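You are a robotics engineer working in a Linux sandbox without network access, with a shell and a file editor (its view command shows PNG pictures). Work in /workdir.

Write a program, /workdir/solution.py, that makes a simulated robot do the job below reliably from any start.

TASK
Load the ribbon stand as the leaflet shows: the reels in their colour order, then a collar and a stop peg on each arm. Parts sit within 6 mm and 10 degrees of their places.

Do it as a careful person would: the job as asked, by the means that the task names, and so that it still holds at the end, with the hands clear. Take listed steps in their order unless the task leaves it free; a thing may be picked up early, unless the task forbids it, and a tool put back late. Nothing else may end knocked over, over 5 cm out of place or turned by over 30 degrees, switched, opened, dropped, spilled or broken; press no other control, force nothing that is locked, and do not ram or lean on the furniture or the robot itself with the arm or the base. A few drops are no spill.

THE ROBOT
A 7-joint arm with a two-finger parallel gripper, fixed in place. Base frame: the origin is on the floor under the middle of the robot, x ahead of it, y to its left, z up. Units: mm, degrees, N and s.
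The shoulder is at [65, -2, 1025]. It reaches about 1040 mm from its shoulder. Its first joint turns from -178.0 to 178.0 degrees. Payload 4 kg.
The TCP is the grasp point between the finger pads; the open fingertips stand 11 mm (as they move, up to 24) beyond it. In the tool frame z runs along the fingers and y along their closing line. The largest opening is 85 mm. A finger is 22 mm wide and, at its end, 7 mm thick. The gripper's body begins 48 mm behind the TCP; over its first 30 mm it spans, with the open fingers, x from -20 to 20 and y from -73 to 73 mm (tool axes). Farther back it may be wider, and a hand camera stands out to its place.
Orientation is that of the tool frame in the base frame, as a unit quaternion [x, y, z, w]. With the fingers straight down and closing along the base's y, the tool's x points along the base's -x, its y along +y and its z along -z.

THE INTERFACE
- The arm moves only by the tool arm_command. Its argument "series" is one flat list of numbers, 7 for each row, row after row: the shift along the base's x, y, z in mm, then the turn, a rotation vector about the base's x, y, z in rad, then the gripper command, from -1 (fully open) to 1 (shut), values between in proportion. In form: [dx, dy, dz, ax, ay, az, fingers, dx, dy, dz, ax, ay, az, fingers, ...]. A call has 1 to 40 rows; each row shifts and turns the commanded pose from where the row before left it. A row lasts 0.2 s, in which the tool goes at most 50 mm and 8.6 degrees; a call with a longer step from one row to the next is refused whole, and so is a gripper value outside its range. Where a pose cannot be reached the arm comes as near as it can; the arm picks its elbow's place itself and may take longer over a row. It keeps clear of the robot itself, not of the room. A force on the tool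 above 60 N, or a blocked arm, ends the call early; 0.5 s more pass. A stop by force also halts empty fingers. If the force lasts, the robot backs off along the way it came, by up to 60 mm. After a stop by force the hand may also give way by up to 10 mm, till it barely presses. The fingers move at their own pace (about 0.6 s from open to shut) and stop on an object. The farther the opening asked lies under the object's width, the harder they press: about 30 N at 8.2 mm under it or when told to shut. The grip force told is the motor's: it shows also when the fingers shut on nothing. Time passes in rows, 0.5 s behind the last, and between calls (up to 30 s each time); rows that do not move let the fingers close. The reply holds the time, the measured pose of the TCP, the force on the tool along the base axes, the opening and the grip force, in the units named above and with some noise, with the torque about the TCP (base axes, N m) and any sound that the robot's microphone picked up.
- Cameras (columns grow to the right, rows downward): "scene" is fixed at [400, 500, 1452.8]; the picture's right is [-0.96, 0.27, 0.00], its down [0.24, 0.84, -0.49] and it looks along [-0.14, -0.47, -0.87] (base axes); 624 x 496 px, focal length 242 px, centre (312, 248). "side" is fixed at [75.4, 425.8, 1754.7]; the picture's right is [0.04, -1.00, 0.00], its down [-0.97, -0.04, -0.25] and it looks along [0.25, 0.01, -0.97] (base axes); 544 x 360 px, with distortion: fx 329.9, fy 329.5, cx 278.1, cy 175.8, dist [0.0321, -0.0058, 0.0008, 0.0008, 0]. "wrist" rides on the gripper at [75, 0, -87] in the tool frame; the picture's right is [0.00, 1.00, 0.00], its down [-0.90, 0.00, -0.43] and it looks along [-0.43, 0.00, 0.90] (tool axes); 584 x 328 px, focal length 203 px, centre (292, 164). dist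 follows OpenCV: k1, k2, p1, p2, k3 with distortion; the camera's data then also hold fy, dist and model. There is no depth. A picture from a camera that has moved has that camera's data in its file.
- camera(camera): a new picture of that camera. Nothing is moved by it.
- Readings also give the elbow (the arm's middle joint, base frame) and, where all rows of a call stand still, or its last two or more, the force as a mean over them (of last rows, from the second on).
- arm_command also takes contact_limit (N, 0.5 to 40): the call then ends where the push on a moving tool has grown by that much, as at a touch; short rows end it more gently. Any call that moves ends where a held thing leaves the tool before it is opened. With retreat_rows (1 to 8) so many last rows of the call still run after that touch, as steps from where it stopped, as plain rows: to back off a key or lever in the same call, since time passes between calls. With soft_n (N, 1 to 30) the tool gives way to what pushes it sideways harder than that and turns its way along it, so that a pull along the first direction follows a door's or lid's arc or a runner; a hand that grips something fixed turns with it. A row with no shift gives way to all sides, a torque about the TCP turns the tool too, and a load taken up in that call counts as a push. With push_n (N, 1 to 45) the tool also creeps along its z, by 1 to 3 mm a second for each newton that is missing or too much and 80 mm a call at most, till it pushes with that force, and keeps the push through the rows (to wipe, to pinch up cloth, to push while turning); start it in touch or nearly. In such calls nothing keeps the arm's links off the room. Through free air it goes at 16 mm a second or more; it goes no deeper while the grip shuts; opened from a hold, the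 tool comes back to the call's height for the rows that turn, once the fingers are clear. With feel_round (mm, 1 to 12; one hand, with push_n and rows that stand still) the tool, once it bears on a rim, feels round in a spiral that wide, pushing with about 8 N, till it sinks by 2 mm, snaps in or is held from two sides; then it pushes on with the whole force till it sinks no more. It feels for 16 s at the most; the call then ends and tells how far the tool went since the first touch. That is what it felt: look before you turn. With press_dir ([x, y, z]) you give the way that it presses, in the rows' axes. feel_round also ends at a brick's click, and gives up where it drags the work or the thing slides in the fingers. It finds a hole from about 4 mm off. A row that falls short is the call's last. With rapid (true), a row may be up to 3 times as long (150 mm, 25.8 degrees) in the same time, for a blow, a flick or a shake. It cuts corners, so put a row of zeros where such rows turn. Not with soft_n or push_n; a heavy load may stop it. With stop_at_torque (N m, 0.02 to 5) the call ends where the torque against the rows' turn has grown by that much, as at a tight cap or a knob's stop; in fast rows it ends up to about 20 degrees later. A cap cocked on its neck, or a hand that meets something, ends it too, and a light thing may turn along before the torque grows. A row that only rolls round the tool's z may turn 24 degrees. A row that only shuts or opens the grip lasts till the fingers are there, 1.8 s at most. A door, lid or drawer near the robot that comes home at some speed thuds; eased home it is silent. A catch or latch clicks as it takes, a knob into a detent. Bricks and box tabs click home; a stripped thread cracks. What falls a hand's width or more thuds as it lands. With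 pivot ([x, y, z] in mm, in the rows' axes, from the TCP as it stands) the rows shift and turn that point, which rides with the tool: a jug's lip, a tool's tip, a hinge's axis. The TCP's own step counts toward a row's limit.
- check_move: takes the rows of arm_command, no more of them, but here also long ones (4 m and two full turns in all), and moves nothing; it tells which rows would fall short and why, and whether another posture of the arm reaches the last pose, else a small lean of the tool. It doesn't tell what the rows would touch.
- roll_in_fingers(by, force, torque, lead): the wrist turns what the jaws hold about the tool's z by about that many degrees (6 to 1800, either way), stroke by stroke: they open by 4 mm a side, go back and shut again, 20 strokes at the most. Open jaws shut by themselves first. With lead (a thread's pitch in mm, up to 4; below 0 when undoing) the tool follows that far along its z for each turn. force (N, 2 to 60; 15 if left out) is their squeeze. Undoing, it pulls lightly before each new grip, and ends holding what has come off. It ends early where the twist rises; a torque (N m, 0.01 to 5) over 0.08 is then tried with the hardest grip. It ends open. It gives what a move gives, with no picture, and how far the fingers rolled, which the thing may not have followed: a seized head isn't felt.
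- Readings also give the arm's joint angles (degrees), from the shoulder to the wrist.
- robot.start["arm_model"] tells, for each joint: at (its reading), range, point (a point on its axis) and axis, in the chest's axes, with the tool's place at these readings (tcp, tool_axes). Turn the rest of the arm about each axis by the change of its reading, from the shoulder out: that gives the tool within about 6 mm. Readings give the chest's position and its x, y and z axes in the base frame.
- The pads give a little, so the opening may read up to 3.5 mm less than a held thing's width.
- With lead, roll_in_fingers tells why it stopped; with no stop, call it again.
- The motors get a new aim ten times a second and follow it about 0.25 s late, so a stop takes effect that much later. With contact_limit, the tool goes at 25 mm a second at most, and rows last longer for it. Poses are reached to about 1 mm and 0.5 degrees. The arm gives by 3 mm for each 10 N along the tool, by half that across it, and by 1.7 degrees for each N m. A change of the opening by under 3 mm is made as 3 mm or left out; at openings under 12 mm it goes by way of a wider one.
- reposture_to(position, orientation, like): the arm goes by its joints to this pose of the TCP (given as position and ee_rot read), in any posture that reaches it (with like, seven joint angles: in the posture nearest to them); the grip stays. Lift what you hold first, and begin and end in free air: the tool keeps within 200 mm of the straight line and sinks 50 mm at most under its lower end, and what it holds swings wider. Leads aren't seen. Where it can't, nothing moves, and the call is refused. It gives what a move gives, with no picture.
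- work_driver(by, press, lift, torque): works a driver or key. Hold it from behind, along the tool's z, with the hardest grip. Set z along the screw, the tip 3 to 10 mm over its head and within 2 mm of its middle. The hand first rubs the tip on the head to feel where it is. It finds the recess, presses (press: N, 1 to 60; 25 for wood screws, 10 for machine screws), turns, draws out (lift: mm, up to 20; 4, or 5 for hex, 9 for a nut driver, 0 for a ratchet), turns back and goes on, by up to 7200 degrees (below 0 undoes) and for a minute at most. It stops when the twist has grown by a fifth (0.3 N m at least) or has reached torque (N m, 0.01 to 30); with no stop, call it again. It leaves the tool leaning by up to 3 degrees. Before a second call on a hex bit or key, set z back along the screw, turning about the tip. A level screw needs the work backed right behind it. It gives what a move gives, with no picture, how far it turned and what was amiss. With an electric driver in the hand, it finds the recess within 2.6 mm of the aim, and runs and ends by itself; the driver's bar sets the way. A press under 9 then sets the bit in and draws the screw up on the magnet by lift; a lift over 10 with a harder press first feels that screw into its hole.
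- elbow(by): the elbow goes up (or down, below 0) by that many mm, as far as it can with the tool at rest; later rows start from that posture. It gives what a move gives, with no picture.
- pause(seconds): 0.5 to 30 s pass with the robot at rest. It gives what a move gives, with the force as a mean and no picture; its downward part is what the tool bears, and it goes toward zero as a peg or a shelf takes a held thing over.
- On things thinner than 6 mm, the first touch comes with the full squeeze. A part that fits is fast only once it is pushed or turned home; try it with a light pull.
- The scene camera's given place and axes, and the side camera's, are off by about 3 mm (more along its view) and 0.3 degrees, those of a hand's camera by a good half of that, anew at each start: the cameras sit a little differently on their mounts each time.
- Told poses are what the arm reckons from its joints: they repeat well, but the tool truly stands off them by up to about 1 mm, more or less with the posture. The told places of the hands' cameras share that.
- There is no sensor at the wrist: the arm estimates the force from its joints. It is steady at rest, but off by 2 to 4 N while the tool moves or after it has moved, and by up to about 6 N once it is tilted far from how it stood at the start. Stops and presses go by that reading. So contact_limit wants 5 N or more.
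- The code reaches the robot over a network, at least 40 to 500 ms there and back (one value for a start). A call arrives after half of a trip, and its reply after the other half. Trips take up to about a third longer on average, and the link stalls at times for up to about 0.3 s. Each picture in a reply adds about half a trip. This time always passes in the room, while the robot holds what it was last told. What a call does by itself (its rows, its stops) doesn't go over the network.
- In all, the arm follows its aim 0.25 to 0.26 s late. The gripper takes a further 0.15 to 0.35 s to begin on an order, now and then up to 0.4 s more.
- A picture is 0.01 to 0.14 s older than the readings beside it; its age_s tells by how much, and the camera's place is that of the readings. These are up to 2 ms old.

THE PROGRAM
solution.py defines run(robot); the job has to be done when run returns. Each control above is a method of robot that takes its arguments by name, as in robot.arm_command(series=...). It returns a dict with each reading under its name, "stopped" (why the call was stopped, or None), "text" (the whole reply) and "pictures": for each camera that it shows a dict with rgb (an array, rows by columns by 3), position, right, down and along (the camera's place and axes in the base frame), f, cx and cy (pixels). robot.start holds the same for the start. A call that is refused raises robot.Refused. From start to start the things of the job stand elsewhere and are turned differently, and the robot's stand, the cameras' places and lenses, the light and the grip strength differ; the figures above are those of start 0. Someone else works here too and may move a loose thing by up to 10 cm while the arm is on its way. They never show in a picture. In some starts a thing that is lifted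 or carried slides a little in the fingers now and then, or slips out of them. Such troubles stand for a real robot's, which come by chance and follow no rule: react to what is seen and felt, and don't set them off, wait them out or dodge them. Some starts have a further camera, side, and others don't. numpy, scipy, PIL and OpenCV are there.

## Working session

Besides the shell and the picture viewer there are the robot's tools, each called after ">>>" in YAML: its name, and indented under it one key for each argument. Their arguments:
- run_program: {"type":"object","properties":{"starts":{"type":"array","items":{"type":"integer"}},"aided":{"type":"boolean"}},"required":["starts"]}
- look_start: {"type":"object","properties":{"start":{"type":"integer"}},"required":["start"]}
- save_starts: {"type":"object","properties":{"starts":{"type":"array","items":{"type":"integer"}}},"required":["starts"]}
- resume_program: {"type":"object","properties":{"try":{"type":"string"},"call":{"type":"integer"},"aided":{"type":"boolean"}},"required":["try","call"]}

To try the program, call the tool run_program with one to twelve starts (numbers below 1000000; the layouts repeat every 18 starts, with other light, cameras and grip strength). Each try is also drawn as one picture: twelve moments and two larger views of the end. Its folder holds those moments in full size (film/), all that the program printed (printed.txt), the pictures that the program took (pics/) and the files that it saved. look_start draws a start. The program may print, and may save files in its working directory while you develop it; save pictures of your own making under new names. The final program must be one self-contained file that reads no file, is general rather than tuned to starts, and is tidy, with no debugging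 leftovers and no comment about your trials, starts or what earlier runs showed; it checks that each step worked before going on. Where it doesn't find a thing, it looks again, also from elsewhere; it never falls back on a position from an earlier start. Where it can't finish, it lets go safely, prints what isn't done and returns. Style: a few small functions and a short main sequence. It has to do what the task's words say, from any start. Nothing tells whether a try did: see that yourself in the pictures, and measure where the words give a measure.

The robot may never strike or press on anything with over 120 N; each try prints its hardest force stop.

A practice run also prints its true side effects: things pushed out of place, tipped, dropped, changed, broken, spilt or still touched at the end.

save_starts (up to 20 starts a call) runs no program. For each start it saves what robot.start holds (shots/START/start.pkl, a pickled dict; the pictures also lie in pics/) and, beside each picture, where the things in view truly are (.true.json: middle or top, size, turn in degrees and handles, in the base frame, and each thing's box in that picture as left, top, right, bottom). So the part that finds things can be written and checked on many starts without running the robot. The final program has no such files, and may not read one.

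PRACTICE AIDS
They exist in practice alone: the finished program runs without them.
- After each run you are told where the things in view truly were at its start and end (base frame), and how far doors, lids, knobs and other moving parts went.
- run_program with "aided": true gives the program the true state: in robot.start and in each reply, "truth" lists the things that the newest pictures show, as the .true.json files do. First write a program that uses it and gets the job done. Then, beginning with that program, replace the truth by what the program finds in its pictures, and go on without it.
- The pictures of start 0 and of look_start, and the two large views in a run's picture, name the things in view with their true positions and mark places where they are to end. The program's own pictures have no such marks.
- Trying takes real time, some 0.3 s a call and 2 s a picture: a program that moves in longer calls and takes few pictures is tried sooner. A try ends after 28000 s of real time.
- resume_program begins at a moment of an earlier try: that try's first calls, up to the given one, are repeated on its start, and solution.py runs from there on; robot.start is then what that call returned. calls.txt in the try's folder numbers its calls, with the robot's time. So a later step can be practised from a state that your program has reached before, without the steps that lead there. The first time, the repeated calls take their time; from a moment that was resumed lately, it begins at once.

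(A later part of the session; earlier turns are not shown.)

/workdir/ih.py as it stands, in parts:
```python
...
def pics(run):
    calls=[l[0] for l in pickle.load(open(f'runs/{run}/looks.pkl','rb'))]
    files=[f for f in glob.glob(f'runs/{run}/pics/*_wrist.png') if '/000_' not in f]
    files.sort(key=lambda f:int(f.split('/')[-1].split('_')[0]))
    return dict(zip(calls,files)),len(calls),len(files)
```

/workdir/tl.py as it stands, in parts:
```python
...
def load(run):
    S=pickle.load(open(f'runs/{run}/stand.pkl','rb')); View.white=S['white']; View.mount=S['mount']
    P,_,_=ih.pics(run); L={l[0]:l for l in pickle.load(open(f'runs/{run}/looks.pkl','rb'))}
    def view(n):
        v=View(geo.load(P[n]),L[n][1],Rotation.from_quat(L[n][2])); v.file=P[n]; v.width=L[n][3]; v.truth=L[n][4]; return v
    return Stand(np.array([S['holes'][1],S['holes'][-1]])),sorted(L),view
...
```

>>> run_program:
  starts: [400000,400001,400002,400003,400004,400005,777790,777791,777792,777793,777794,777795]
  aided: false

```text
start 400000: the program ran to its end; ended at 969 s after 429 calls; force stops 0; side effects: none; picture: runs/032_start400000/film.png
truly, at the start (base frame, mm): narrow ribbon reel middle [368.0, 429.0, 763.0], turned 130.0 degrees; narrow ribbon reel middle [584.0, 212.0, 763.0], turned 130.0 degrees; narrow ribbon reel middle [409.0, 387.0, 763.0], turned 130.0 degrees; narrow ribbon reel middle [625.0, 171.0, 763.0], turned 130.0 degrees; narrow ribbon reel middle [327.0, 470.0, 763.0], turned 130.0 degrees; narrow ribbon reel middle [543.0, 253.0, 763.0], turned 130.0 degrees; wooden collar middle [286.0, 511.0, 754.0], turned -49.0 degrees; stop peg middle [414.0, 618.0, 737.0], turned -168.0 degrees; wooden collar middle [666.0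, 130.0, 754.0], turned -49.0 degrees; stop peg middle [563.0, 95.0, 737.0], turned -80.0 degrees
truly, at the end (base frame, mm): narrow ribbon reel middle [573.0, 457.0, 838.0], turned 45.0 degrees; narrow ribbon reel middle [554.0, 475.0, 838.0], turned 45.0 degrees; narrow ribbon reel middle [536.0, 494.0, 838.0], turned 45.0 degrees; narrow ribbon reel middle [612.0, 417.0, 838.0], turned 45.0 degrees; narrow ribbon reel middle [631.0, 399.0, 838.0], turned 45.0 degrees; narrow ribbon reel middle [649.0, 380.0, 838.0], turned 45.0 degrees; wooden collar middle [522.0, 508.0, 838.0], turned 45.0 degrees; stop peg middle [509.0, 520.0, 844.0], turned 146.0 degrees; wooden collar middle [663.0, 366.0, 838.0], turned 45.0 degrees; stop peg middle [676.0, 353.0, 844.0], turned -124.0 degrees
truly, parts that move: light switch rocker turns from -7 (shut) to 7 (open) degrees: 7 at the start, 7 to 7 on the way, 7 at the end

start 400001: the program ran to its end; ended at 973 s after 501 calls; force stops 0; side effects: none; picture: runs/032_start400001/film.png
truly, at the start (base frame, mm): narrow ribbon reel middle [297.0, 429.0, 763.0], turned 130.0 degrees; narrow ribbon reel middle [513.0, 212.0, 763.0], turned 130.0 degrees; narrow ribbon reel middle [338.0, 387.0, 763.0], turned 130.0 degrees; narrow ribbon reel middle [554.0, 171.0, 763.0], turned 130.0 degrees; narrow ribbon reel middle [256.0, 470.0, 763.0], turned 130.0 degrees; narrow ribbon reel middle [472.0, 253.0, 763.0], turned 130.0 degrees; wooden collar middle [215.0, 511.0, 754.0], turned -49.0 degrees; stop peg middle [256.0, 373.0, 737.0], turned -36.0 degrees; wooden collar middle [595.0, 130.0, 754.0], turned -49.0 degrees; stop peg middle [738.0, 183.0, 737.0], turned 58.0 degrees
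truly, at the end (base frame, mm): narrow ribbon reel middle [502.0, 457.0, 838.0], turned 45.0 degrees; narrow ribbon reel middle [484.0, 475.0, 838.0], turned 45.0 degrees; narrow ribbon reel middle [465.0, 494.0, 838.0], turned 45.0 degrees; narrow ribbon reel middle [542.0, 417.0, 838.0], turned 45.0 degrees; narrow ribbon reel middle [560.0, 399.0, 838.0], turned 45.0 degrees; narrow ribbon reel middle [578.0, 380.0, 838.0], turned 45.0 degrees; wooden collar middle [451.0, 508.0, 838.0], turned 45.0 degrees; stop peg middle [438.0, 520.0, 844.0], turned 146.0 degrees; wooden collar middle [593.0, 366.0, 838.0], turned 45.0 degrees; stop peg middle [605.0, 353.0, 844.0], turned -146.0 degrees
truly, parts that move: light switch rocker turns from -7 (shut) to 7 (open) degrees: 7 at the start, 7 to 7 on the way, 7 at the end

start 400002: the program ran to its end; ended at 1264 s after 563 calls; force stops 0; side effects: none; picture: runs/032_start400002/film.png
truly, at the start (base frame, mm): narrow ribbon reel middle [191.0, 393.0, 763.0], turned 130.0 degrees; narrow ribbon reel middle [407.0, 177.0, 763.0], turned 130.0 degrees; narrow ribbon reel middle [232.0, 352.0, 763.0], turned 130.0 degrees; narrow ribbon reel middle [448.0, 136.0, 763.0], turned 130.0 degrees; narrow ribbon reel middle [150.0, 434.0, 763.0], turned 130.0 degrees; narrow ribbon reel middle [366.0, 218.0, 763.0], turned 130.0 degrees; wooden collar middle [109.0, 475.0, 754.0], turned -49.0 degrees; stop peg middle [355.0, 290.0, 737.0], turned -32.0 degrees; wooden collar middle [489.0, 95.0, 754.0], turned -49.0 degrees; stop peg middle [304.0, 461.0, 737.0], turned 134.0 degrees; leaflet middle [619.0, 550.0, 863.0], turned -39.0 degrees
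truly, at the end (base frame, mm): narrow ribbon reel middle [396.0, 421.0, 838.0], turned 45.0 degrees; narrow ribbon reel middle [378.0, 440.0, 838.0], turned -135.0 degrees; narrow ribbon reel middle [359.0, 458.0, 838.0], turned -135.0 degrees; narrow ribbon reel middle [436.0, 382.0, 838.0], turned 45.0 degrees; narrow ribbon reel middle [454.0, 363.0, 838.0], turned 45.0 degrees; narrow ribbon reel middle [472.0, 345.0, 838.0], turned -135.0 degrees; wooden collar middle [345.0, 473.0, 838.0], turned 45.0 degrees; stop peg middle [499.0, 318.0, 844.0], turned 124.0 degrees; wooden collar middle [487.0, 331.0, 838.0], turned 45.0 degrees; stop peg middle [332.0, 485.0, 844.0], turned 79.0 degrees
truly, parts that move: light switch rocker turns from -7 (shut) to 7 (open) degrees: 7 at the start, 7 to 7 on the way, 7 at the end

start 400003: the program ran to its end; ended at 1672 s after 747 calls; force stops 0; side effects: ribbon peg l on the floor; picture: runs/032_start400003/film.png
truly, at the start (base frame, mm): narrow ribbon reel middle [368.0, 429.0, 763.0], turned 130.0 degrees; narrow ribbon reel middle [584.0, 212.0, 763.0], turned 130.0 degrees; narrow ribbon reel middle [409.0, 387.0, 763.0], turned 130.0 degrees; narrow ribbon reel middle [625.0, 171.0, 763.0], turned 130.0 degrees; narrow ribbon reel middle [327.0, 470.0, 763.0], turned 130.0 degrees; narrow ribbon reel middle [543.0, 253.0, 763.0], turned 130.0 degrees; wooden collar middle [286.0, 511.0, 754.0], turned -45.0 degrees; stop peg middle [503.0, 173.0, 737.0], turned -92.0 degrees; wooden collar middle [666.0, 130.0, 754.0], turned -49.0 degrees; stop peg middle [280.0, 612.0, 737.0], turned 82.0 degrees
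truly, at the end (base frame, mm): narrow ribbon reel middle [573.0, 457.0, 838.0], turned 45.0 degrees; narrow ribbon reel middle [554.0, 475.0, 838.0], turned 45.0 degrees; narrow ribbon reel middle [536.0, 494.0, 838.0], turned 45.0 degrees; narrow ribbon reel middle [612.0, 417.0, 838.0], turned 45.0 degrees; narrow ribbon reel middle [631.0, 399.0, 838.0], turned 45.0 degrees; narrow ribbon reel middle [649.0, 380.0, 838.0], turned 45.0 degrees; wooden collar middle [522.0, 508.0, 838.0], turned 45.0 degrees; stop peg middle [587.0, -59.0, 7.0], turned 60.0 degrees; wooden collar middle [663.0, 366.0, 838.0], turned 45.0 degrees; stop peg middle [676.0, 354.0, 844.0], turned -101.0 degrees; leaflet middle [729.0, 579.0, 863.0], turned -65.0 degrees
truly, parts that move: light switch rocker turns from -7 (shut) to 7 (open) degrees: 7 at the start, 7 to 7 on the way, 7 at the end
Stopped: out of reach
Not done: peg on the left arm

start 400004: the program ran to its end; ended at 831 s after 414 calls; force stops 0; side effects: none; picture: runs/032_start400004/film.png
truly, at the start (base frame, mm): narrow ribbon reel middle [262.0, 322.0, 763.0], turned 130.0 degrees; narrow ribbon reel middle [478.0, 106.0, 763.0], turned 130.0 degrees; narrow ribbon reel middle [303.0, 281.0, 763.0], turned 130.0 degrees; narrow ribbon reel middle [519.0, 65.0, 763.0], turned 130.0 degrees; narrow ribbon reel middle [221.0, 363.0, 763.0], turned 130.0 degrees; narrow ribbon reel middle [437.0, 147.0, 763.0], turned 130.0 degrees; wooden collar middle [180.0, 404.0, 754.0], turned -49.0 degrees; stop peg middle [382.0, 275.0, 737.0], turned 85.0 degrees; wooden collar middle [560.0, 24.0, 754.0], turned -49.0 degrees; stop peg middle [498.0, -34.0, 737.0], turned -159.0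 degrees
truly, at the end (base frame, mm): narrow ribbon reel middle [467.0, 351.0, 838.0], turned 45.0 degrees; narrow ribbon reel middle [448.0, 369.0, 838.0], turned 45.0 degrees; narrow ribbon reel middle [430.0, 388.0, 838.0], turned 45.0 degrees; narrow ribbon reel middle [506.0, 311.0, 838.0], turned 45.0 degrees; narrow ribbon reel middle [525.0, 293.0, 838.0], turned 45.0 degrees; narrow ribbon reel middle [543.0, 274.0, 838.0], turned 45.0 degrees; wooden collar middle [416.0, 402.0, 838.0], turned 45.0 degrees; stop peg middle [402.0, 415.0, 844.0], turned 125.0 degrees; wooden collar middle [557.0, 260.0, 838.0], turned 45.0 degrees; stop peg middle [570.0, 248.0, 844.0], turned -176.0 degrees
truly, parts that move: light switch rocker turns from -7 (shut) to 7 (open) degrees: 7 at the start, 7 to 7 on the way, 7 at the end

start 400005: the program ran to its end; ended at 906 s after 435 calls; force stops 0; side effects: none; picture: runs/032_start400005/film.png
truly, at the start (base frame, mm): narrow ribbon reel middle [297.0, 499.0, 763.0], turned 130.0 degrees; narrow ribbon reel middle [513.0, 283.0, 763.0], turned 130.0 degrees; narrow ribbon reel middle [338.0, 458.0, 763.0], turned 130.0 degrees; narrow ribbon reel middle [554.0, 242.0, 763.0], turned 130.0 degrees; narrow ribbon reel middle [256.0, 540.0, 763.0], turned 130.0 degrees; narrow ribbon reel middle [472.0, 324.0, 763.0], turned 130.0 degrees; wooden collar middle [215.0, 581.0, 754.0], turned -49.0 degrees; stop peg middle [380.0, 568.0, 737.0], turned 108.0 degrees; wooden collar middle [595.0, 201.0, 754.0], turned -49.0 degrees; stop peg middle [197.0, 488.0, 737.0], turned -152.0 degrees
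truly, at the end (base frame, mm): narrow ribbon reel middle [502.0, 527.0, 838.0], turned 45.0 degrees; narrow ribbon reel middle [484.0, 546.0, 838.0], turned 45.0 degrees; narrow ribbon reel middle [465.0, 564.0, 838.0], turned 45.0 degrees; narrow ribbon reel middle [542.0, 488.0, 838.0], turned 45.0 degrees; narrow ribbon reel middle [560.0, 469.0, 838.0], turned 45.0 degrees; narrow ribbon reel middle [578.0, 451.0, 838.0], turned 45.0 degrees; wooden collar middle [451.0, 578.0, 838.0], turned 45.0 degrees; stop peg middle [605.0, 425.0, 844.0], turned -97.0 degrees; wooden collar middle [593.0, 437.0, 838.0], turned 45.0 degrees; stop peg middle [439.0, 591.0, 844.0], turned 170.0 degrees
truly, parts that move: light switch rocker turns from -7 (shut) to 7 (open) degrees: 7 at the start, 7 to 7 on the way, 7 at the end

start 777790: the program ran to its end; ended at 1381 s after 572 calls; force stops 0; side effects: none; picture: runs/032_start777790/film.png
truly, at the start (base frame, mm): narrow ribbon reel middle [297.0, 570.0, 763.0], turned 130.0 degrees; narrow ribbon reel middle [513.0, 354.0, 763.0], turned 130.0 degrees; narrow ribbon reel middle [338.0, 529.0, 763.0], turned 130.0 degrees; narrow ribbon reel middle [554.0, 313.0, 763.0], turned 130.0 degrees; narrow ribbon reel middle [256.0, 611.0, 763.0], turned 130.0 degrees; narrow ribbon reel middle [472.0, 395.0, 763.0], turned 130.0 degrees; wooden collar middle [215.0, 652.0, 754.0], turned -49.0 degrees; stop peg middle [509.0, 263.0, 737.0], turned 79.0 degrees; wooden collar middle [595.0, 272.0, 754.0], turned -49.0 degrees; stop peg middle [628.0, 401.0, 737.0], turned 85.0 degrees
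truly, at the end (base frame, mm): narrow ribbon reel middle [502.0, 598.0, 838.0], turned 45.0 degrees; narrow ribbon reel middle [484.0, 617.0, 838.0], turned 45.0 degrees; narrow ribbon reel middle [465.0, 635.0, 838.0], turned 45.0 degrees; narrow ribbon reel middle [542.0, 559.0, 838.0], turned -135.0 degrees; narrow ribbon reel middle [560.0, 540.0, 838.0], turned 45.0 degrees; narrow ribbon reel middle [579.0, 522.0, 838.0], turned 46.0 degrees; wooden collar middle [451.0, 649.0, 838.0], turned 45.0 degrees; stop peg middle [605.0, 495.0, 844.0], turned -158.0 degrees; wooden collar middle [593.0, 507.0, 838.0], turned 46.0 degrees; stop peg middle [439.0, 662.0, 844.0], turned 56.0 degrees
truly, parts that move: light switch rocker turns from -7 (shut) to 7 (open) degrees: 7 at the start, 7 to 7 on the way, 7 at the end

start 777791: the program ran to its end; ended at 799 s after 401 calls; force stops 0; side effects: none; picture: runs/032_start777791/film.png
truly, at the start (base frame, mm): narrow ribbon reel middle [297.0, 358.0, 763.0], turned 130.0 degrees; narrow ribbon reel middle [513.0, 141.0, 763.0], turned 130.0 degrees; narrow ribbon reel middle [338.0, 317.0, 763.0], turned 130.0 degrees; narrow ribbon reel middle [554.0, 100.0, 763.0], turned 130.0 degrees; narrow ribbon reel middle [256.0, 399.0, 763.0], turned 130.0 degrees; narrow ribbon reel middle [472.0, 182.0, 763.0], turned 130.0 degrees; wooden collar middle [215.0, 440.0, 754.0], turned -49.0 degrees; stop peg middle [488.0, 47.0, 737.0], turned -99.0 degrees; wooden collar middle [595.0, 59.0, 754.0], turned -49.0 degrees; stop peg middle [417.0, 341.0, 737.0], turned 22.0 degrees
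truly, at the end (base frame, mm): narrow ribbon reel middle [502.0, 386.0, 838.0], turned 45.0 degrees; narrow ribbon reel middle [484.0, 404.0, 838.0], turned 45.0 degrees; narrow ribbon reel middle [465.0, 423.0, 838.0], turned 45.0 degrees; narrow ribbon reel middle [542.0, 346.0, 838.0], turned 45.0 degrees; narrow ribbon reel middle [560.0, 328.0, 838.0], turned 45.0 degrees; narrow ribbon reel middle [578.0, 310.0, 838.0], turned 45.0 degrees; wooden collar middle [451.0, 437.0, 838.0], turned 45.0 degrees; stop peg middle [605.0, 283.0, 844.0], turned -148.0 degrees; wooden collar middle [593.0, 296.0, 838.0], turned 45.0 degrees; stop peg middle [438.0, 450.0, 844.0], turned 98.0 degrees
truly, parts that move: light switch rocker turns from -7 (shut) to 7 (open) degrees: 7 at the start, 7 to 7 on the way, 7 at the end

start 777792: the program ran to its end; ended at 773 s after 400 calls; force stops 0; side effects: none; picture: runs/032_start777792/film.png
truly, at the start (base frame, mm): narrow ribbon reel middle [332.0, 464.0, 763.0], turned 130.0 degrees; narrow ribbon reel middle [549.0, 247.0, 763.0], turned 130.0 degrees; narrow ribbon reel middle [373.0, 423.0, 763.0], turned 130.0 degrees; narrow ribbon reel middle [590.0, 206.0, 763.0], turned 130.0 degrees; narrow ribbon reel middle [291.0, 505.0, 763.0], turned 130.0 degrees; narrow ribbon reel middle [508.0, 288.0, 763.0], turned 130.0 degrees; wooden collar middle [250.0, 546.0, 754.0], turned -49.0 degrees; stop peg middle [321.0, 618.0, 737.0], turned -77.0 degrees; wooden collar middle [631.0, 165.0, 754.0], turned -49.0 degrees; stop peg middle [647.0, 213.0, 738.0], turned -37.0 degrees
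truly, at the end (base frame, mm): narrow ribbon reel middle [537.0, 492.0, 838.0], turned 45.0 degrees; narrow ribbon reel middle [519.0, 511.0, 838.0], turned 45.0 degrees; narrow ribbon reel middle [501.0, 529.0, 838.0], turned 45.0 degrees; narrow ribbon reel middle [577.0, 453.0, 838.0], turned 45.0 degrees; narrow ribbon reel middle [596.0, 434.0, 838.0], turned 45.0 degrees; narrow ribbon reel middle [614.0, 416.0, 838.0], turned 45.0 degrees; wooden collar middle [486.0, 543.0, 838.0], turned 45.0 degrees; stop peg middle [473.0, 556.0, 844.0], turned 79.0 degrees; wooden collar middle [628.0, 402.0, 838.0], turned 45.0 degrees; stop peg middle [641.0, 389.0, 844.0], turned -138.0 degrees
truly, parts that move: light switch rocker turns from -7 (shut) to 7 (open) degrees: 7 at the start, 7 to 7 on the way, 7 at the end

start 777793: the program ran to its end; ended at 1249 s after 538 calls; force stops 0; side effects: none; picture: runs/032_start777793/film.png
truly, at the start (base frame, mm): narrow ribbon reel middle [332.0, 464.0, 763.0], turned 130.0 degrees; narrow ribbon reel middle [549.0, 247.0, 763.0], turned 130.0 degrees; narrow ribbon reel middle [373.0, 423.0, 763.0], turned 130.0 degrees; narrow ribbon reel middle [590.0, 206.0, 763.0], turned 130.0 degrees; narrow ribbon reel middle [291.0, 505.0, 763.0], turned 130.0 degrees; narrow ribbon reel middle [508.0, 288.0, 763.0], turned 130.0 degrees; wooden collar middle [250.0, 546.0, 754.0], turned -49.0 degrees; stop peg middle [515.0, 166.0, 737.0], turned -62.0 degrees; wooden collar middle [631.0, 165.0, 754.0], turned -49.0 degrees; stop peg middle [511.0, 366.0, 737.0], turned 132.0 degrees
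truly, at the end (base frame, mm): narrow ribbon reel middle [537.0, 492.0, 838.0], turned 45.0 degrees; narrow ribbon reel middle [519.0, 511.0, 838.0], turned 45.0 degrees; narrow ribbon reel middle [501.0, 529.0, 838.0], turned 45.0 degrees; narrow ribbon reel middle [577.0, 453.0, 838.0], turned 45.0 degrees; narrow ribbon reel middle [595.0, 434.0, 838.0], turned 45.0 degrees; narrow ribbon reel middle [614.0, 416.0, 838.0], turned 45.0 degrees; wooden collar middle [486.0, 543.0, 838.0], turned 45.0 degrees; stop peg middle [641.0, 389.0, 844.0], turned 124.0 degrees; wooden collar middle [628.0, 402.0, 838.0], turned 45.0 degrees; stop peg middle [474.0, 555.0, 844.0], turned 34.0 degrees
truly, parts that move: light switch rocker turns from -7 (shut) to 7 (open) degrees: 7 at the start, 7 to 7 on the way, 7 at the end

start 777794: the program ran to its end; ended at 835 s after 438 calls; force stops 0; side effects: none; picture: runs/032_start777794/film.png
truly, at the start (base frame, mm): narrow ribbon reel middle [226.0, 429.0, 763.0], turned 130.0 degrees; narrow ribbon reel middle [443.0, 212.0, 763.0], turned 130.0 degrees; narrow ribbon reel middle [267.0, 387.0, 763.0], turned 130.0 degrees; narrow ribbon reel middle [484.0, 171.0, 763.0], turned 130.0 degrees; narrow ribbon reel middle [185.0, 470.0, 763.0], turned 130.0 degrees; narrow ribbon reel middle [402.0, 253.0, 763.0], turned 130.0 degrees; wooden collar middle [144.0, 511.0, 754.0], turned -49.0 degrees; stop peg middle [309.0, 254.0, 737.0], turned -180.0 degrees; wooden collar middle [525.0, 130.0, 754.0], turned -49.0 degrees; stop peg middle [425.0, 124.0, 737.0], turned -58.0 degrees; waxed holder block middle [653.0, -12.0, 746.0], turned 43.0 degrees
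truly, at the end (base frame, mm): narrow ribbon reel middle [431.0, 457.0, 838.0], turned 45.0 degrees; narrow ribbon reel middle [413.0, 475.0, 838.0], turned 45.0 degrees; narrow ribbon reel middle [395.0, 494.0, 838.0], turned -135.0 degrees; narrow ribbon reel middle [471.0, 417.0, 838.0], turned 45.0 degrees; narrow ribbon reel middle [489.0, 399.0, 838.0], turned 45.0 degrees; narrow ribbon reel middle [508.0, 380.0, 838.0], turned 45.0 degrees; wooden collar middle [380.0, 508.0, 838.0], turned 45.0 degrees; stop peg middle [368.0, 521.0, 844.0], turned 78.0 degrees; wooden collar middle [522.0, 366.0, 838.0], turned 45.0 degrees; stop peg middle [534.0, 353.0, 844.0], turned -169.0 degrees
truly, parts that move: light switch rocker turns from -7 (shut) to 7 (open) degrees: 7 at the start, 7 to 7 on the way, 7 at the end

start 777795: the program ran to its end; ended at 932 s after 446 calls; force stops 0; side effects: none; picture: runs/032_start777795/film.png
truly, at the start (base frame, mm): narrow ribbon reel middle [297.0, 499.0, 763.0], turned 130.0 degrees; narrow ribbon reel middle [513.0, 283.0, 763.0], turned 130.0 degrees; narrow ribbon reel middle [338.0, 458.0, 763.0], turned 130.0 degrees; narrow ribbon reel middle [554.0, 242.0, 763.0], turned 130.0 degrees; narrow ribbon reel middle [256.0, 540.0, 763.0], turned 130.0 degrees; narrow ribbon reel middle [472.0, 324.0, 763.0], turned 130.0 degrees; wooden collar middle [215.0, 581.0, 754.0], turned -49.0 degrees; stop peg middle [367.0, 535.0, 737.0], turned -49.0 degrees; wooden collar middle [595.0, 201.0, 754.0], turned -49.0 degrees; stop peg middle [240.0, 652.0, 737.0], turned 71.0 degrees
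truly, at the end (base frame, mm): narrow ribbon reel middle [502.0, 527.0, 838.0], turned 45.0 degrees; narrow ribbon reel middle [484.0, 546.0, 838.0], turned 45.0 degrees; narrow ribbon reel middle [465.0, 564.0, 838.0], turned 45.0 degrees; narrow ribbon reel middle [542.0, 488.0, 838.0], turned 45.0 degrees; narrow ribbon reel middle [560.0, 470.0, 838.0], turned 45.0 degrees; narrow ribbon reel middle [578.0, 451.0, 838.0], turned 45.0 degrees; wooden collar middle [451.0, 579.0, 838.0], turned 45.0 degrees; stop peg middle [605.0, 424.0, 844.0], turned -153.0 degrees; wooden collar middle [593.0, 437.0, 838.0], turned 45.0 degrees; stop peg middle [438.0, 591.0, 844.0], turned 102.0 degrees
truly, parts that move: light switch rocker turns from -7 (shut) to 7 (open) degrees: 7 at the start, 7 to 7 on the way, 7 at the end
```

View /workdir/runs/032_start400003/film.png

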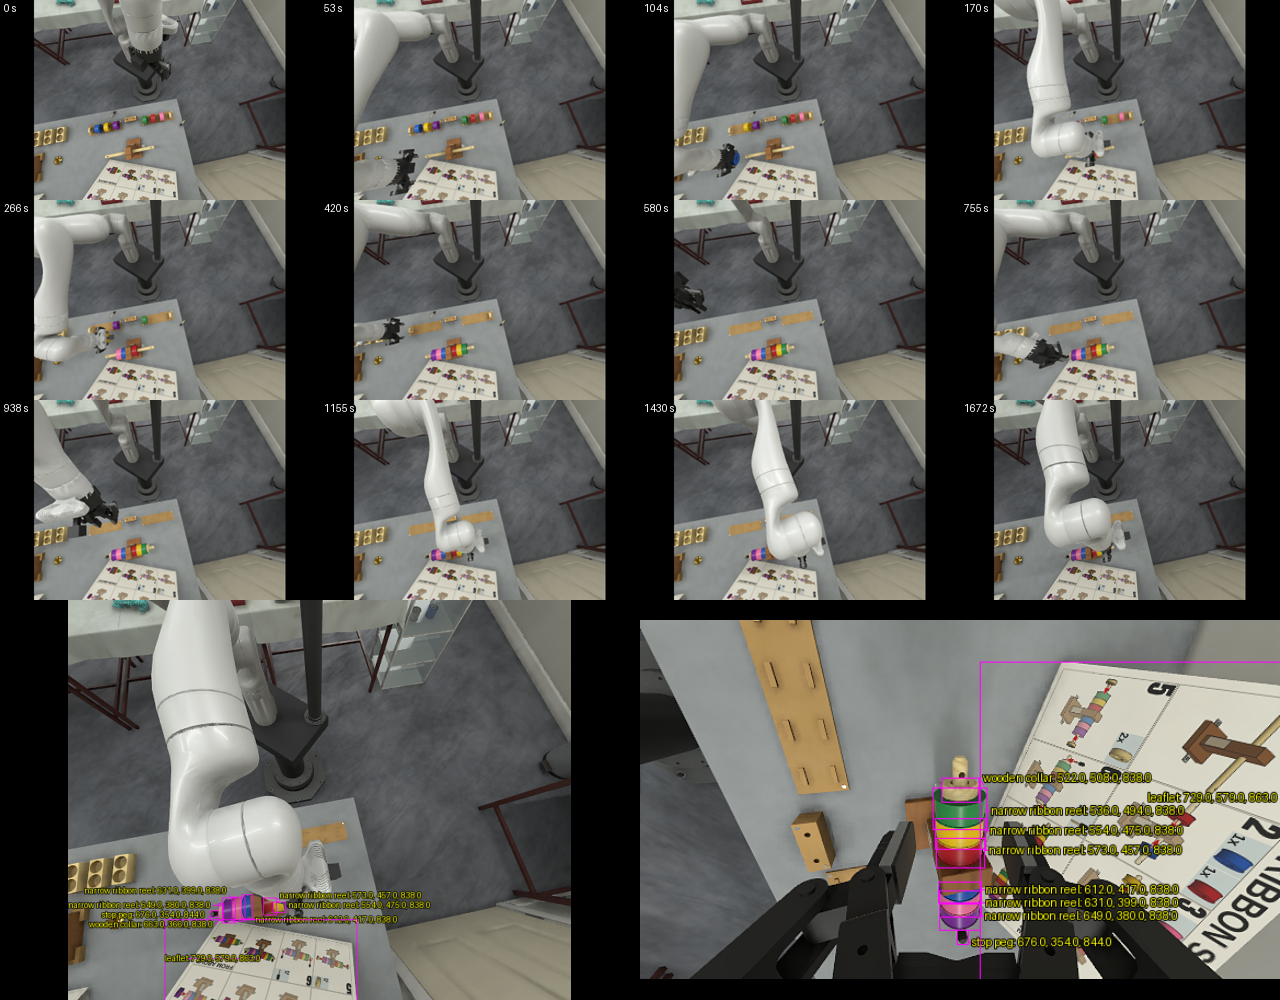

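```bash
cd /workdir && ls runs/032_start400003 && ls runs/032_start400003/pics | wc -l && sed -n 270,420p runs/032_start400003/calls.txt | cut -c1-170; cat show.py; cat dev/dbg.py
```

```text
calls.txt
film
film.png
pics
printed.txt
solution.py
214
270 510.5 s reposture_to
271 511.9 s arm_command
272 512.1 s camera
273 514.1 s reposture_to
274 515.0 s arm_command
275 515.1 s camera
276 521.3 s reposture_to
277 525.6 s arm_command
278 527.5 s arm_command
279 531.4 s arm_command
280 532.3 s arm_command
281 533.7 s arm_command
282 535.0 s arm_command
283 537.1 s arm_command
284 541.2 s arm_command
285 548.3 s reposture_to
286 550.6 s arm_command
287 550.7 s camera
288 554.9 s arm_command
289 555.1 s camera
290 556.5 s arm_command
291 560.4 s arm_command
292 561.3 s arm_command
293 562.7 s arm_command
294 563.9 s pause
295 565.6 s arm_command
296 566.4 s arm_command
297 567.9 s arm_command
298 573.9 s arm_command
299 580.5 s reposture_to
300 582.1 s arm_command
301 582.3 s camera
302 590.5 s reposture_to
303 594.8 s arm_command
304 596.7 s arm_command
305 600.5 s arm_command
306 601.4 s arm_command
307 602.6 s arm_command
308 603.9 s arm_command
309 606.0 s arm_command
310 608.8 s reposture_to
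311 611.0 s arm_command
312 611.2 s camera
313 615.2 s arm_command
314 615.3 s camera
315 616.4 s arm_command
316 617.6 s arm_command
317 621.5 s arm_command
318 622.3 s arm_command
319 623.8 s arm_command
320 624.9 s arm_command
321 626.0 s pause
322 630.7 s arm_command
323 634.4 s arm_command
324 637.4 s arm_command
325 640.3 s arm_command
326 642.2 s arm_command
327 644.6 s arm_command
328 647.4 s arm_command
329 648.7 s arm_command
330 650.0 s arm_command
331 650.9 s arm_command
332 652.2 s arm_command
333 658.1 s arm_command
334 663.3 s reposture_to
335 665.1 s arm_command
336 665.3 s camera
337 669.7 s reposture_to
338 673.9 s arm_command
339 675.6 s arm_command
340 679.3 s arm_command
341 680.2 s arm_command
342 681.6 s arm_command
343 683.0 s arm_command
344 685.1 s arm_command
345 688.6 s arm_command
346 694.4 s reposture_to
347 698.5 s arm_command
348 698.6 s camera
349 702.6 s arm_command
350 702.8 s camera
351 704.4 s arm_command
352 708.1 s arm_command
353 709.0 s arm_command
354 710.2 s arm_command
355 712.1 s arm_command
356 715.7 s arm_command
357 718.0 s arm_command
358 720.3 s arm_command
359 722.3 s arm_command
360 724.4 s arm_command
361 726.5 s arm_command
362 729.4 s arm_command
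363 730.2 s arm_command
364 731.1 s arm_command
365 732.0 s arm_command
366 732.8 s arm_command
367 733.7 s arm_command
368 734.5 s arm_command
369 739.8 s arm_command
370 741.4 s arm_command
371 742.2 s arm_command
372 743.5 s arm_command
373 745.3 s arm_command
374 747.2 s reposture_to
375 748.8 s arm_command
376 750.0 s arm_command
377 754.9 s arm_command
378 756.0 s arm_command
379 757.5 s arm_command
380 763.3 s reposture_to
381 764.9 s arm_command
382 765.1 s camera
383 770.9 s reposture_to
384 775.3 s arm_command
385 777.1 s arm_command
386 781.0 s arm_command
387 781.9 s arm_command
388 784.0 s arm_command
389 785.2 s arm_command
390 787.4 s arm_command
391 790.7 s arm_command
392 796.5 s reposture_to
393 800.4 s arm_command
394 800.6 s camera
395 801.9 s pause
396 802.8 s arm_command
397 804.1 s arm_command
398 806.4 s arm_command
399 813.7 s reposture_to
400 814.9 s arm_command
401 815.1 s camera
402 820.8 s reposture_to
403 825.1 s arm_command
404 826.8 s arm_command
405 830.4 s arm_command
406 832.0 s arm_command
407 833.3 s arm_command
408 834.5 s arm_command
409 836.7 s arm_command
410 840.1 s arm_command
411 846.0 s reposture_to
412 848.1 s arm_command
413 852.2 s arm_command
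414 852.3 s camera
415 857.2 s arm_command
416 858.6 s arm_command
417 860.2 s reposture_to
418 864.1 s arm_command
419 864.2 s camera
420 865.5 s pause
# show.py run n1 n2 ... : wrist pictures side by side
from tl import *
st,N,view=load(sys.argv[1]); ims=[]
for a in sys.argv[2:]:
    n=max(k for k in N if k<=int(a)); im=cv2.imread(view(n).file); cv2.putText(im,str(n),(4,16),0,0.6,(0,255,255)); ims.append(im)
if len(ims)%2: ims.append(ims[0]*0)
cv2.imwrite('v/a.png',np.vstack([np.hstack(ims[i:i+2]) for i in range(0,len(ims),2)]))


# ---------------------------------------------------------------- development logging
import sys as _sys, time as _time, pickle as _pickle, traceback as _tb
np.set_printoptions(precision=1, suppress=True, linewidth=200)
_S = dict(f=None, n=0, truth=None, stand=None, arm=None, prev={})
def _log(*a):
    if _S['f'] is None: _S['f'] = open('log.txt', 'w')
    t = _S['arm'].state['t'] if _S['arm'] else 0
    print(f'[{_S["n"]} {t:.0f}s]', *a, file=_S['f'], flush=True)
def _true(kind):
    out = []
    for t in _S['truth'] or []:
        if {'peg': 'stop peg', 'collar': 'wooden collar'}.get(kind, 'narrow ribbon reel') == t['name']: out.append(t)
    return out
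def _near(kind, p):
    T = _true(kind)
    return min(T, key=lambda t: np.linalg.norm(t['centre'] - p)) if T else None
class _Robot:
    def __init__(s, r): s.r = r; s.start = r.start; s.Refused = r.Refused
    def __getattr__(s, name):
        def call(**kw):
            _S['n'] += 1
            try: out = getattr(s.r, name)(**kw)
            except s.Refused as e: _log('REFUSED', name, e); raise
            if name == 'camera':
                _S['truth'] = out.get('truth'); _log('   picture')
                for t in _S['truth'] or []:
                    k = (t['name'], tuple(t['centre']))
                    if k not in _S['prev'] and _S['stand'] and _S['prev'] and t['centre'][2] < 800 and any(w in t['name'] for w in ('reel', 'collar', 'peg')) and _S['arm'].opening > 0 \
                            and all(np.linalg.norm(np.subtract(c, t['centre'])) > 2.5 for n, c in _S['prev'] if n == t['name']):
                        _log('   NEW PLACE', t['name'], _S['stand'].local(np.array(t['centre'])), t['yaw'], t['tilt'])
                    _S['prev'][k] = 1
            else:
                extra = [x[:160] for x in out['text'].split('\n') if x.split(':')[0] not in out and x.strip()]
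                if 'feel_round' in kw: _log('    FEEL', (out['stopped'] or '')[:70], _S['stand'].local(np.array(out['position'])) - _S['stand'].local(_S['arm'].position), out['ft_force'])
                elif out['stopped'] or extra: _log('   ', name, 'STOP' if out['stopped'] else '', (out['stopped'] or '').replace('the force on the tool changed by as much as was asked', 'touch').split(';')[0][:100], extra if not out['stopped'] else '', out['ft_force'], 'w', out['width'])
                if out['elbow'][2] < 1100: _log('   LOW ELBOW', out['elbow'], out['joint angles'])
            return out
        return call
def _wrap(name, after=None, before=None):
    f = globals()[name]
    def g(*a, **k):
        if before: before(*a)
        r = f(*a, **k)
        if after: after(r, *a)
        return r
    globals()[name] = g
def _st(r, arm):
    _S['stand'] = r; _log('stand', r.holes[1].round(2).tolist(), r.holes[-1].round(2).tolist(), 'table %.2f' % r.table, 'mount', View.mount.round(2).tolist())
    _pickle.dump(dict(holes=r.holes, mount=View.mount, white=View.white), open('stand.pkl', 'wb'))
_wrap('measure_stand', _st, lambda arm: _S.update(arm=arm))
def _adj(r, holes, S):
    _S['res'] = [(i, np.round(v.place().project(r[i]) - p, 2).tolist()) for v, i, p in S]
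    _log('  adjust', len(S), r.round(2).tolist(), 'rms %.2f' % np.sqrt(np.mean([np.square(e) for i, e in _S['res']] or [0])))
_wrap('adjust', _adj)
_wrap('spot_rod', lambda r, v: _log('rod', r if r is None else r.mean(0)))
def _sp(r, view, stand, kind):
    o = []
    if _sys._getframe(2).f_code.co_name in ('overlook', '<listcomp>'): return
    for p in r:
        t = _near(kind, p.centre); e = ''
        if t:
            c = np.array(t['centre']) - (13 * level(t['yaw'] + 90) if kind == 'peg' else 0); e = f' err {stand.local(p.centre) - stand.local(c)}'
        o.append(f'{stand.local(p.centre)} ax {bearing(p.axis):.0f}/{p.axis[2]:.0f} m{p.misfit:.2f}{e}')
    _log('  spot', kind, 'eye %.0f' % stand.local(view.eye)[2], ' | '.join(o))
_wrap('spot', _sp)
def _tool(arm, kind):
    t = _near(kind, arm.position)
    return None if t is None else (arm.rotation.inv().apply(t['centre'] - arm.position), t['tilt'])
_wrap('find_face', lambda r, v, held: _log('  in hand', r.kind, r.centre, 'pitch %.1f' % r.pitch, 'was', held.centre, 'true', _tool(_S['arm'], held.kind), 'w', _S['arm'].state['width']))
_wrap('pick', lambda r, arm, *a: _log('  picked', arm.held.kind, arm.held.centre, arm.held.axis, 'w', arm.state['width']))
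_wrap('close_in', lambda r, arm, stand, *a: _log('  close_in', r and (stand.local(r[1]), r[2].as_euler('ZXY', degrees=True))))
_wrap('release', None, lambda arm, *a: _log('  release at', _S['stand'].local(arm.position), arm.state['ft_force']))
_wrap('travel', None, lambda arm, *a: arm.held and _log('  TRAVEL HOLDING', arm.state['joint angles']))
_wrap('carry', None, lambda arm, st, v, p, r: _log('  carry to', st.local(p), 'z', st.local(r.apply(UP) + st.foot) * 100, 'x', st.local(r.apply([1, 0, 0]) + st.foot) * 100))
_wrap('set_down', None, lambda *a: _log('  SET DOWN'))
_wrap('insert', None, lambda *a: _log('  insert'))
_wrap('recover', None, lambda arm, stand, *a: _log('RETRY', str(_sys.exc_info()[1])[:90], 'at', stand.local(arm.position), 'w', arm.state['width']))
_wrap('overlook', lambda v, arm, stand, *a: _log('  rings', [(r.kind, *stand.local(r.centre).round().astype(int).tolist()) for r in v.rings if abs(stand.local(r.centre)[1] + 166) > 8 or r.axis[2] > .5], len(v.rings)), lambda arm, stand, attempt: _log('OVERLOOK', attempt))
_wrap('on_rod', lambda r, v, st, *a: _log('  on_rod', a, r))
_wrap('pegged', lambda r, v, st, *a: _log('  pegged', a, r))
_glide = Arm.glide
def _gl(s, p, *a):
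    ok = _glide(s, p, *a)
    if not ok: _log('    NO GLIDE to', _S['stand'].local(p))
    return ok
Arm.glide = _gl
_move = Arm.move
def _mv(s, position, rotation=None, step=35.0, touch=None):
    p0 = s.position
    _move(s, position, rotation, step, touch)
    if touch and _S['stand'] and (touch < 15 or s.state['stopped']): _log('    guarded: short by', _S['stand'].local(s.position) - _S['stand'].local(position))
    elif np.linalg.norm(s.position - position) > 8: _log('    MOVE SHORT', s.position - position, s.state['joint angles'])
Arm.move = _mv
_look = Arm.look
def _lk(s):
    v = _look(s)
    _S.setdefault('looks', []).append((_S['n'], s.position, s.rotation.as_quat(), s.state['width'], _S['truth']))
    return v
Arm.look = _lk
_settle = Arm.settle
def _se(s, *a):
    _settle(s, *a)
    if s.held and s.held.kind == 'peg' and s.robot.start.get('truth'):
        s.look(); _log('    peg in hand', _tool(s, 'peg'), 'est', s.held.centre + 13 * s.held.axis, 'tcp', _S['stand'].local(s.position))
Arm.settle = _se
_grip = Arm.grip
def _gr(s, opening):
    if opening == 0 and s.opening == 26 and s.robot.start.get('truth'):
        s.look(); _log('    before shutting', _tool(s, 'peg'))
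    _grip(s, opening)
Arm.grip = _gr
_run = run
def run(robot):
    t0 = _time.process_time()
    try: _run(_Robot(robot))
    except Exception: _log(_tb.format_exc()); print('CRASH', _tb.format_exc()[-300:])
    _pickle.dump(_S.get('looks'), open('looks.pkl', 'wb'))
    _log('END cpu %.0f' % (_time.process_time() - t0))
    for t in _S['truth'] or []: _log('   ', t['name'], _S['stand'].local(np.array(t['centre'])), t['tilt'])
```

```bash
cd /workdir && ls runs/032_start400003/pics | grep png | sed -n 55,80p | tr '\n' ' '; cat tl.py | head -40; cat runs/032_start400003/pics/$(ls runs/032_start400003/pics | grep json | sed -n 62p)
```

```text
292_wrist.png 301_wrist.png 315_wrist.png 318_wrist.png 332_wrist.png 334_wrist.png 347_wrist.png 358_wrist.png 361_wrist.png 384_wrist.png 397_wrist.png 399_wrist.png 433_wrist.png 446_wrist.png 453_wrist.png 467_wrist.png 472_wrist.png 479_wrist.png 492_wrist.png 496_wrist.png 504_wrist.png 516_wrist.png 522_wrist.png 536_wrist.png 548_wrist.png 552_wrist.png import geo,glob,json,time,pickle,ih,sys
exec(open('dev/base.py').read()+open('dev/vis.py').read()+open('dev/parts.py').read())
np.set_printoptions(precision=2,suppress=True,linewidth=170)
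def load(run):
    S=pickle.load(open(f'runs/{run}/stand.pkl','rb')); View.white=S['white']; View.mount=S['mount']
    P,_,_=ih.pics(run); L={l[0]:l for l in pickle.load(open(f'runs/{run}/looks.pkl','rb'))}
    def view(n):
        v=View(geo.load(P[n]),L[n][1],Rotation.from_quat(L[n][2])); v.file=P[n]; v.width=L[n][3]; v.truth=L[n][4]; return v
    return Stand(np.array([S['holes'][1],S['holes'][-1]])),sorted(L),view
def told(v):
    R=Rotation.from_matrix(np.transpose([v.picture[k] for k in ('right','down','along')]))*LENS_AXES.inv()
    return v.picture['position']-R.apply(LENS),R
ORDER=['red','yellow','green','blue','pink','purple']
def told_view(f):
    c=geo.load(f); R=Rotation.from_matrix(np.transpose([c[k] for k in ('right','down','along')]))*LENS_AXES.inv()
    return View(c,c['position']-R.apply(LENS),R)
def truth(s):
    T={}
    for cam in ('wrist','side','scene'):
        try: things=json.load(open(f'shots/{s%18}/pics/000_{cam}.true.json'))['things']
        except FileNotFoundError: continue
        for t in things: T[tuple(t['centre'])]=t
    T=list(T.values()); u=level(135); out=[]
    R=sorted([t for t in T if 'reel' in t['name']],key=lambda t:-np.dot(t['centre'],u))
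    for t,k in zip(R,['pink','red','green','purple','yellow','blue']): out.append(Part(k,np.array(t['centre']),u))
    for t in T:
        if 'collar' in t['name']: out.append(Part('collar',np.array(t['centre']),u))
        if 'peg' in t['name']: d=level(t['yaw']+90); out.append(Part('peg',np.array(t['centre'])-13*d,d))
    c=np.mean([t['centre'] for t in R],0)+166*level(45); c[2]=846.8
    return out,Stand(np.array([c+118*u,c-118*u]))
def compare(v,T,st,kinds):
    o=[]
    for k in kinds:
        for p in spot(v,st,k):
            t=min([t for t in T if t.kind==k],key=lambda t:np.linalg.norm(t.centre-p.centre)); e=np.linalg.norm((t.centre-p.centre)[:2])
            a=np.degrees(np.arccos(np.clip(t.axis@p.axis if k=='peg' else abs(t.axis@p.axis),-1,1)))
            o.append((f'{k[:3]} {e:.0f} {a:.0f}d' if e<20 else f'FALSE {k} {st.local(p.centre)[:2].round()}')+f' m{p.misfit:.1f}')
    return ' | '.join(o)
{"position": [367.8, 597.1, 992.7], "right": [-0.1803, -0.9836, -0.0015], "down": [-0.8879, 0.1621, 0.4306], "along": [-0.4233, 0.0789, -0.9026], "f": 202.7, "cx": 292.0, "cy": 164.0, "age_s": 0.023}
```

```bash
cd /workdir && cat > show2.py <<'E'
# show2.py run call1 call2 ... : pictures of a clean run by call number
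import sys,glob,json,cv2,numpy as np
run=sys.argv[1]
calls=[int(l.split()[0]) for l in open(f'runs/{run}/calls.txt') if l.strip().endswith('camera')]
pics=sorted(glob.glob(f'runs/{run}/pics/*_wrist.png'),key=lambda f:int(f.split('/')[-1].split('_')[0]))
pics=pics[len(pics)-len(calls):]
P=dict(zip(calls,pics)); ims=[]
for a in sys.argv[2:]:
    n=max(k for k in P if k<=int(a)); im=cv2.imread(P[n]); c=json.load(open(P[n][:-3]+'json')); print(n,P[n],c['position'],c['along'])
    cv2.putText(im,str(n),(4,16),0,0.6,(0,255,255)); ims.append(im)
if len(ims)%2: ims.append(ims[0]*0)
cv2.imwrite('v/a.png',np.vstack([np.hstack(ims[i:i+2]) for i in range(0,len(ims),2)]))
E
python3 show2.py 032_start400003 275 287 289 301 312 314
```

```text
275 runs/032_start400003/pics/318_wrist.png [437.4, 281.1, 1200.5] [-0.0089, -0.0053, -0.9999]
287 runs/032_start400003/pics/332_wrist.png [414.6, 174.1, 992.3] [0.4324, 0.0019, -0.9017]
289 runs/032_start400003/pics/334_wrist.png [414.1, 173.6, 913.7] [0.426, -0.0024, -0.9047]
301 runs/032_start400003/pics/347_wrist.png [571.6, 175.5, 1200.8] [-0.0091, -0.0075, -0.9999]
312 runs/032_start400003/pics/358_wrist.png [367.8, 597.1, 992.7] [-0.4233, 0.0789, -0.9026]
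314 runs/032_start400003/pics/361_wrist.png [368.3, 599.1, 912.3] [-0.4258, 0.0664, -0.9024]
```

View /workdir/v/a.png

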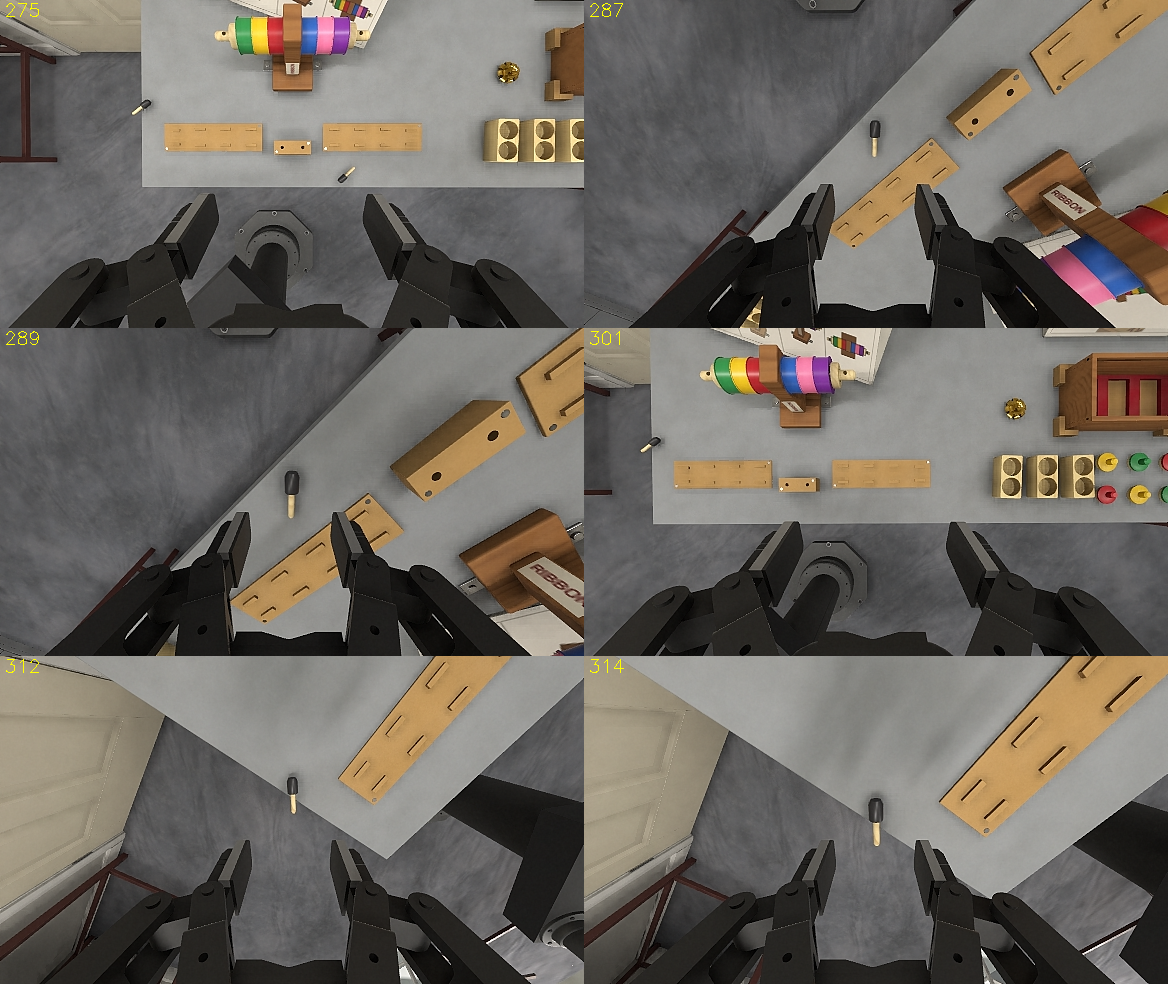

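```bash
cd /workdir && cat > probe.py <<'E'
import numpy as np
def run(robot):
    s = robot.start
    print({k: s.get(k) for k in ('t', 'position', 'width', 'ft_force', 'stopped', 'gripper_force')}, [l for l in s['text'].split('\n') if 'sound' in l.lower() or 'heard' in l.lower()])
    for cam in ('wrist', 'scene'):
        r = robot.camera(camera=cam)
        print(cam, [(t['centre'], t['yaw'], t['tilt']) for t in r['truth'] if 'peg' in t['name']])
    r = robot.pause(seconds=1)
    r = robot.camera(camera='wrist')
    print('later', [(t['centre'], t['yaw'], t['tilt']) for t in r['truth'] if 'peg' in t['name']])
E
cp probe.py solution.py
```

```text
(no output)
```

>>> resume_program:
  try: "032_start400003"
  call: 291
  aided: true

```text
start 400003: the program ran to its end; ended at 563 s after 4 calls; force stops 0; side effects: ribbon peg l on the floor; picture: runs/033_start400003/film.png
truly, at the start (base frame, mm): narrow ribbon reel middle [368.0, 429.0, 763.0], turned 130.0 degrees; narrow ribbon reel middle [584.0, 212.0, 763.0], turned 130.0 degrees; narrow ribbon reel middle [409.0, 387.0, 763.0], turned 130.0 degrees; narrow ribbon reel middle [625.0, 171.0, 763.0], turned 130.0 degrees; narrow ribbon reel middle [327.0, 470.0, 763.0], turned 130.0 degrees; narrow ribbon reel middle [543.0, 253.0, 763.0], turned 130.0 degrees; wooden collar middle [286.0, 511.0, 754.0], turned -45.0 degrees; stop peg middle [503.0, 173.0, 737.0], turned -92.0 degrees; wooden collar middle [666.0, 130.0, 754.0], turned -49.0 degrees; stop peg middle [280.0, 612.0, 737.0], turned 82.0 degrees
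truly, at the end (base frame, mm): narrow ribbon reel middle [573.0, 457.0, 838.0], turned 45.0 degrees; narrow ribbon reel middle [554.0, 475.0, 838.0], turned 45.0 degrees; narrow ribbon reel middle [536.0, 494.0, 838.0], turned 45.0 degrees; narrow ribbon reel middle [612.0, 417.0, 838.0], turned 45.0 degrees; narrow ribbon reel middle [631.0, 399.0, 838.0], turned 45.0 degrees; narrow ribbon reel middle [649.0, 380.0, 838.0], turned 45.0 degrees; wooden collar middle [521.0, 508.0, 838.0], turned 45.0 degrees; stop peg middle [587.0, -59.0, 7.0], turned 60.0 degrees; wooden collar middle [663.0, 366.0, 838.0], turned 45.0 degrees; stop peg middle [280.0, 612.0, 737.0], turned 82.0 degrees; waxed holder block middle [794.0, -12.0, 746.0], turned 43.0 degrees; waxed holder block middle [849.0, -66.0, 746.0], turned 45.0 degrees; stick-on rosette middle [921.0, 80.0, 740.0], turned -45.0 degrees
{'t': 560.4, 'position': [489.1, 173.0, 753.9], 'width': 25.7, 'ft_force': [-0.8, 1.4, 2.7], 'stopped': None, 'gripper_force': 0.3} ['heard: thud']
wrist [([587.0, -59.0, 7.0], 60.0, 90), ([280.0, 612.0, 737.0], 82.0, 90)]
scene [([587.0, -59.0, 7.0], 60.0, 90), ([280.0, 612.0, 737.0], 82.0, 90)]
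later [([587.0, -59.0, 7.0], 60.0, 90), ([280.0, 612.0, 737.0], 82.0, 90)]
```

>>> resume_program:
  try: "032_start400003"
  call: 290
  aided: true

```text
start 400003: the program ran to its end; ended at 559 s after 4 calls; force stops 0; side effects: none; picture: runs/034_start400003/film.png
truly, at the start (base frame, mm): narrow ribbon reel middle [368.0, 429.0, 763.0], turned 130.0 degrees; narrow ribbon reel middle [584.0, 212.0, 763.0], turned 130.0 degrees; narrow ribbon reel middle [409.0, 387.0, 763.0], turned 130.0 degrees; narrow ribbon reel middle [625.0, 171.0, 763.0], turned 130.0 degrees; narrow ribbon reel middle [327.0, 470.0, 763.0], turned 130.0 degrees; narrow ribbon reel middle [543.0, 253.0, 763.0], turned 130.0 degrees; wooden collar middle [286.0, 511.0, 754.0], turned -45.0 degrees; stop peg middle [503.0, 173.0, 737.0], turned -92.0 degrees; wooden collar middle [666.0, 130.0, 754.0], turned -49.0 degrees; stop peg middle [280.0, 612.0, 737.0], turned 82.0 degrees
truly, at the end (base frame, mm): narrow ribbon reel middle [573.0, 457.0, 838.0], turned 45.0 degrees; narrow ribbon reel middle [554.0, 475.0, 838.0], turned 45.0 degrees; narrow ribbon reel middle [536.0, 494.0, 838.0], turned 45.0 degrees; narrow ribbon reel middle [612.0, 417.0, 838.0], turned 45.0 degrees; narrow ribbon reel middle [631.0, 399.0, 838.0], turned 45.0 degrees; narrow ribbon reel middle [649.0, 380.0, 838.0], turned 45.0 degrees; wooden collar middle [521.0, 508.0, 838.0], turned 45.0 degrees; stop peg middle [503.0, 173.0, 737.0], turned -92.0 degrees; wooden collar middle [663.0, 366.0, 838.0], turned 45.0 degrees; stop peg middle [280.0, 612.0, 737.0], turned 82.0 degrees; waxed holder block middle [794.0, -12.0, 746.0], turned 43.0 degrees; waxed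 holder block middle [849.0, -66.0, 746.0], turned 45.0 degrees
{'t': 556.5, 'position': [488.6, 173.0, 826.9], 'width': 25.7, 'ft_force': [-0.6, 0.2, -1.0], 'stopped': None, 'gripper_force': 0.1} []
wrist [([503.0, 173.0, 737.0], -92.0, 90), ([280.0, 612.0, 737.0], 82.0, 90)]
scene [([503.0, 173.0, 737.0], -92.0, 90), ([280.0, 612.0, 737.0], 82.0, 90)]
later [([503.0, 173.0, 737.0], -92.0, 90), ([280.0, 612.0, 737.0], 82.0, 90)]
```

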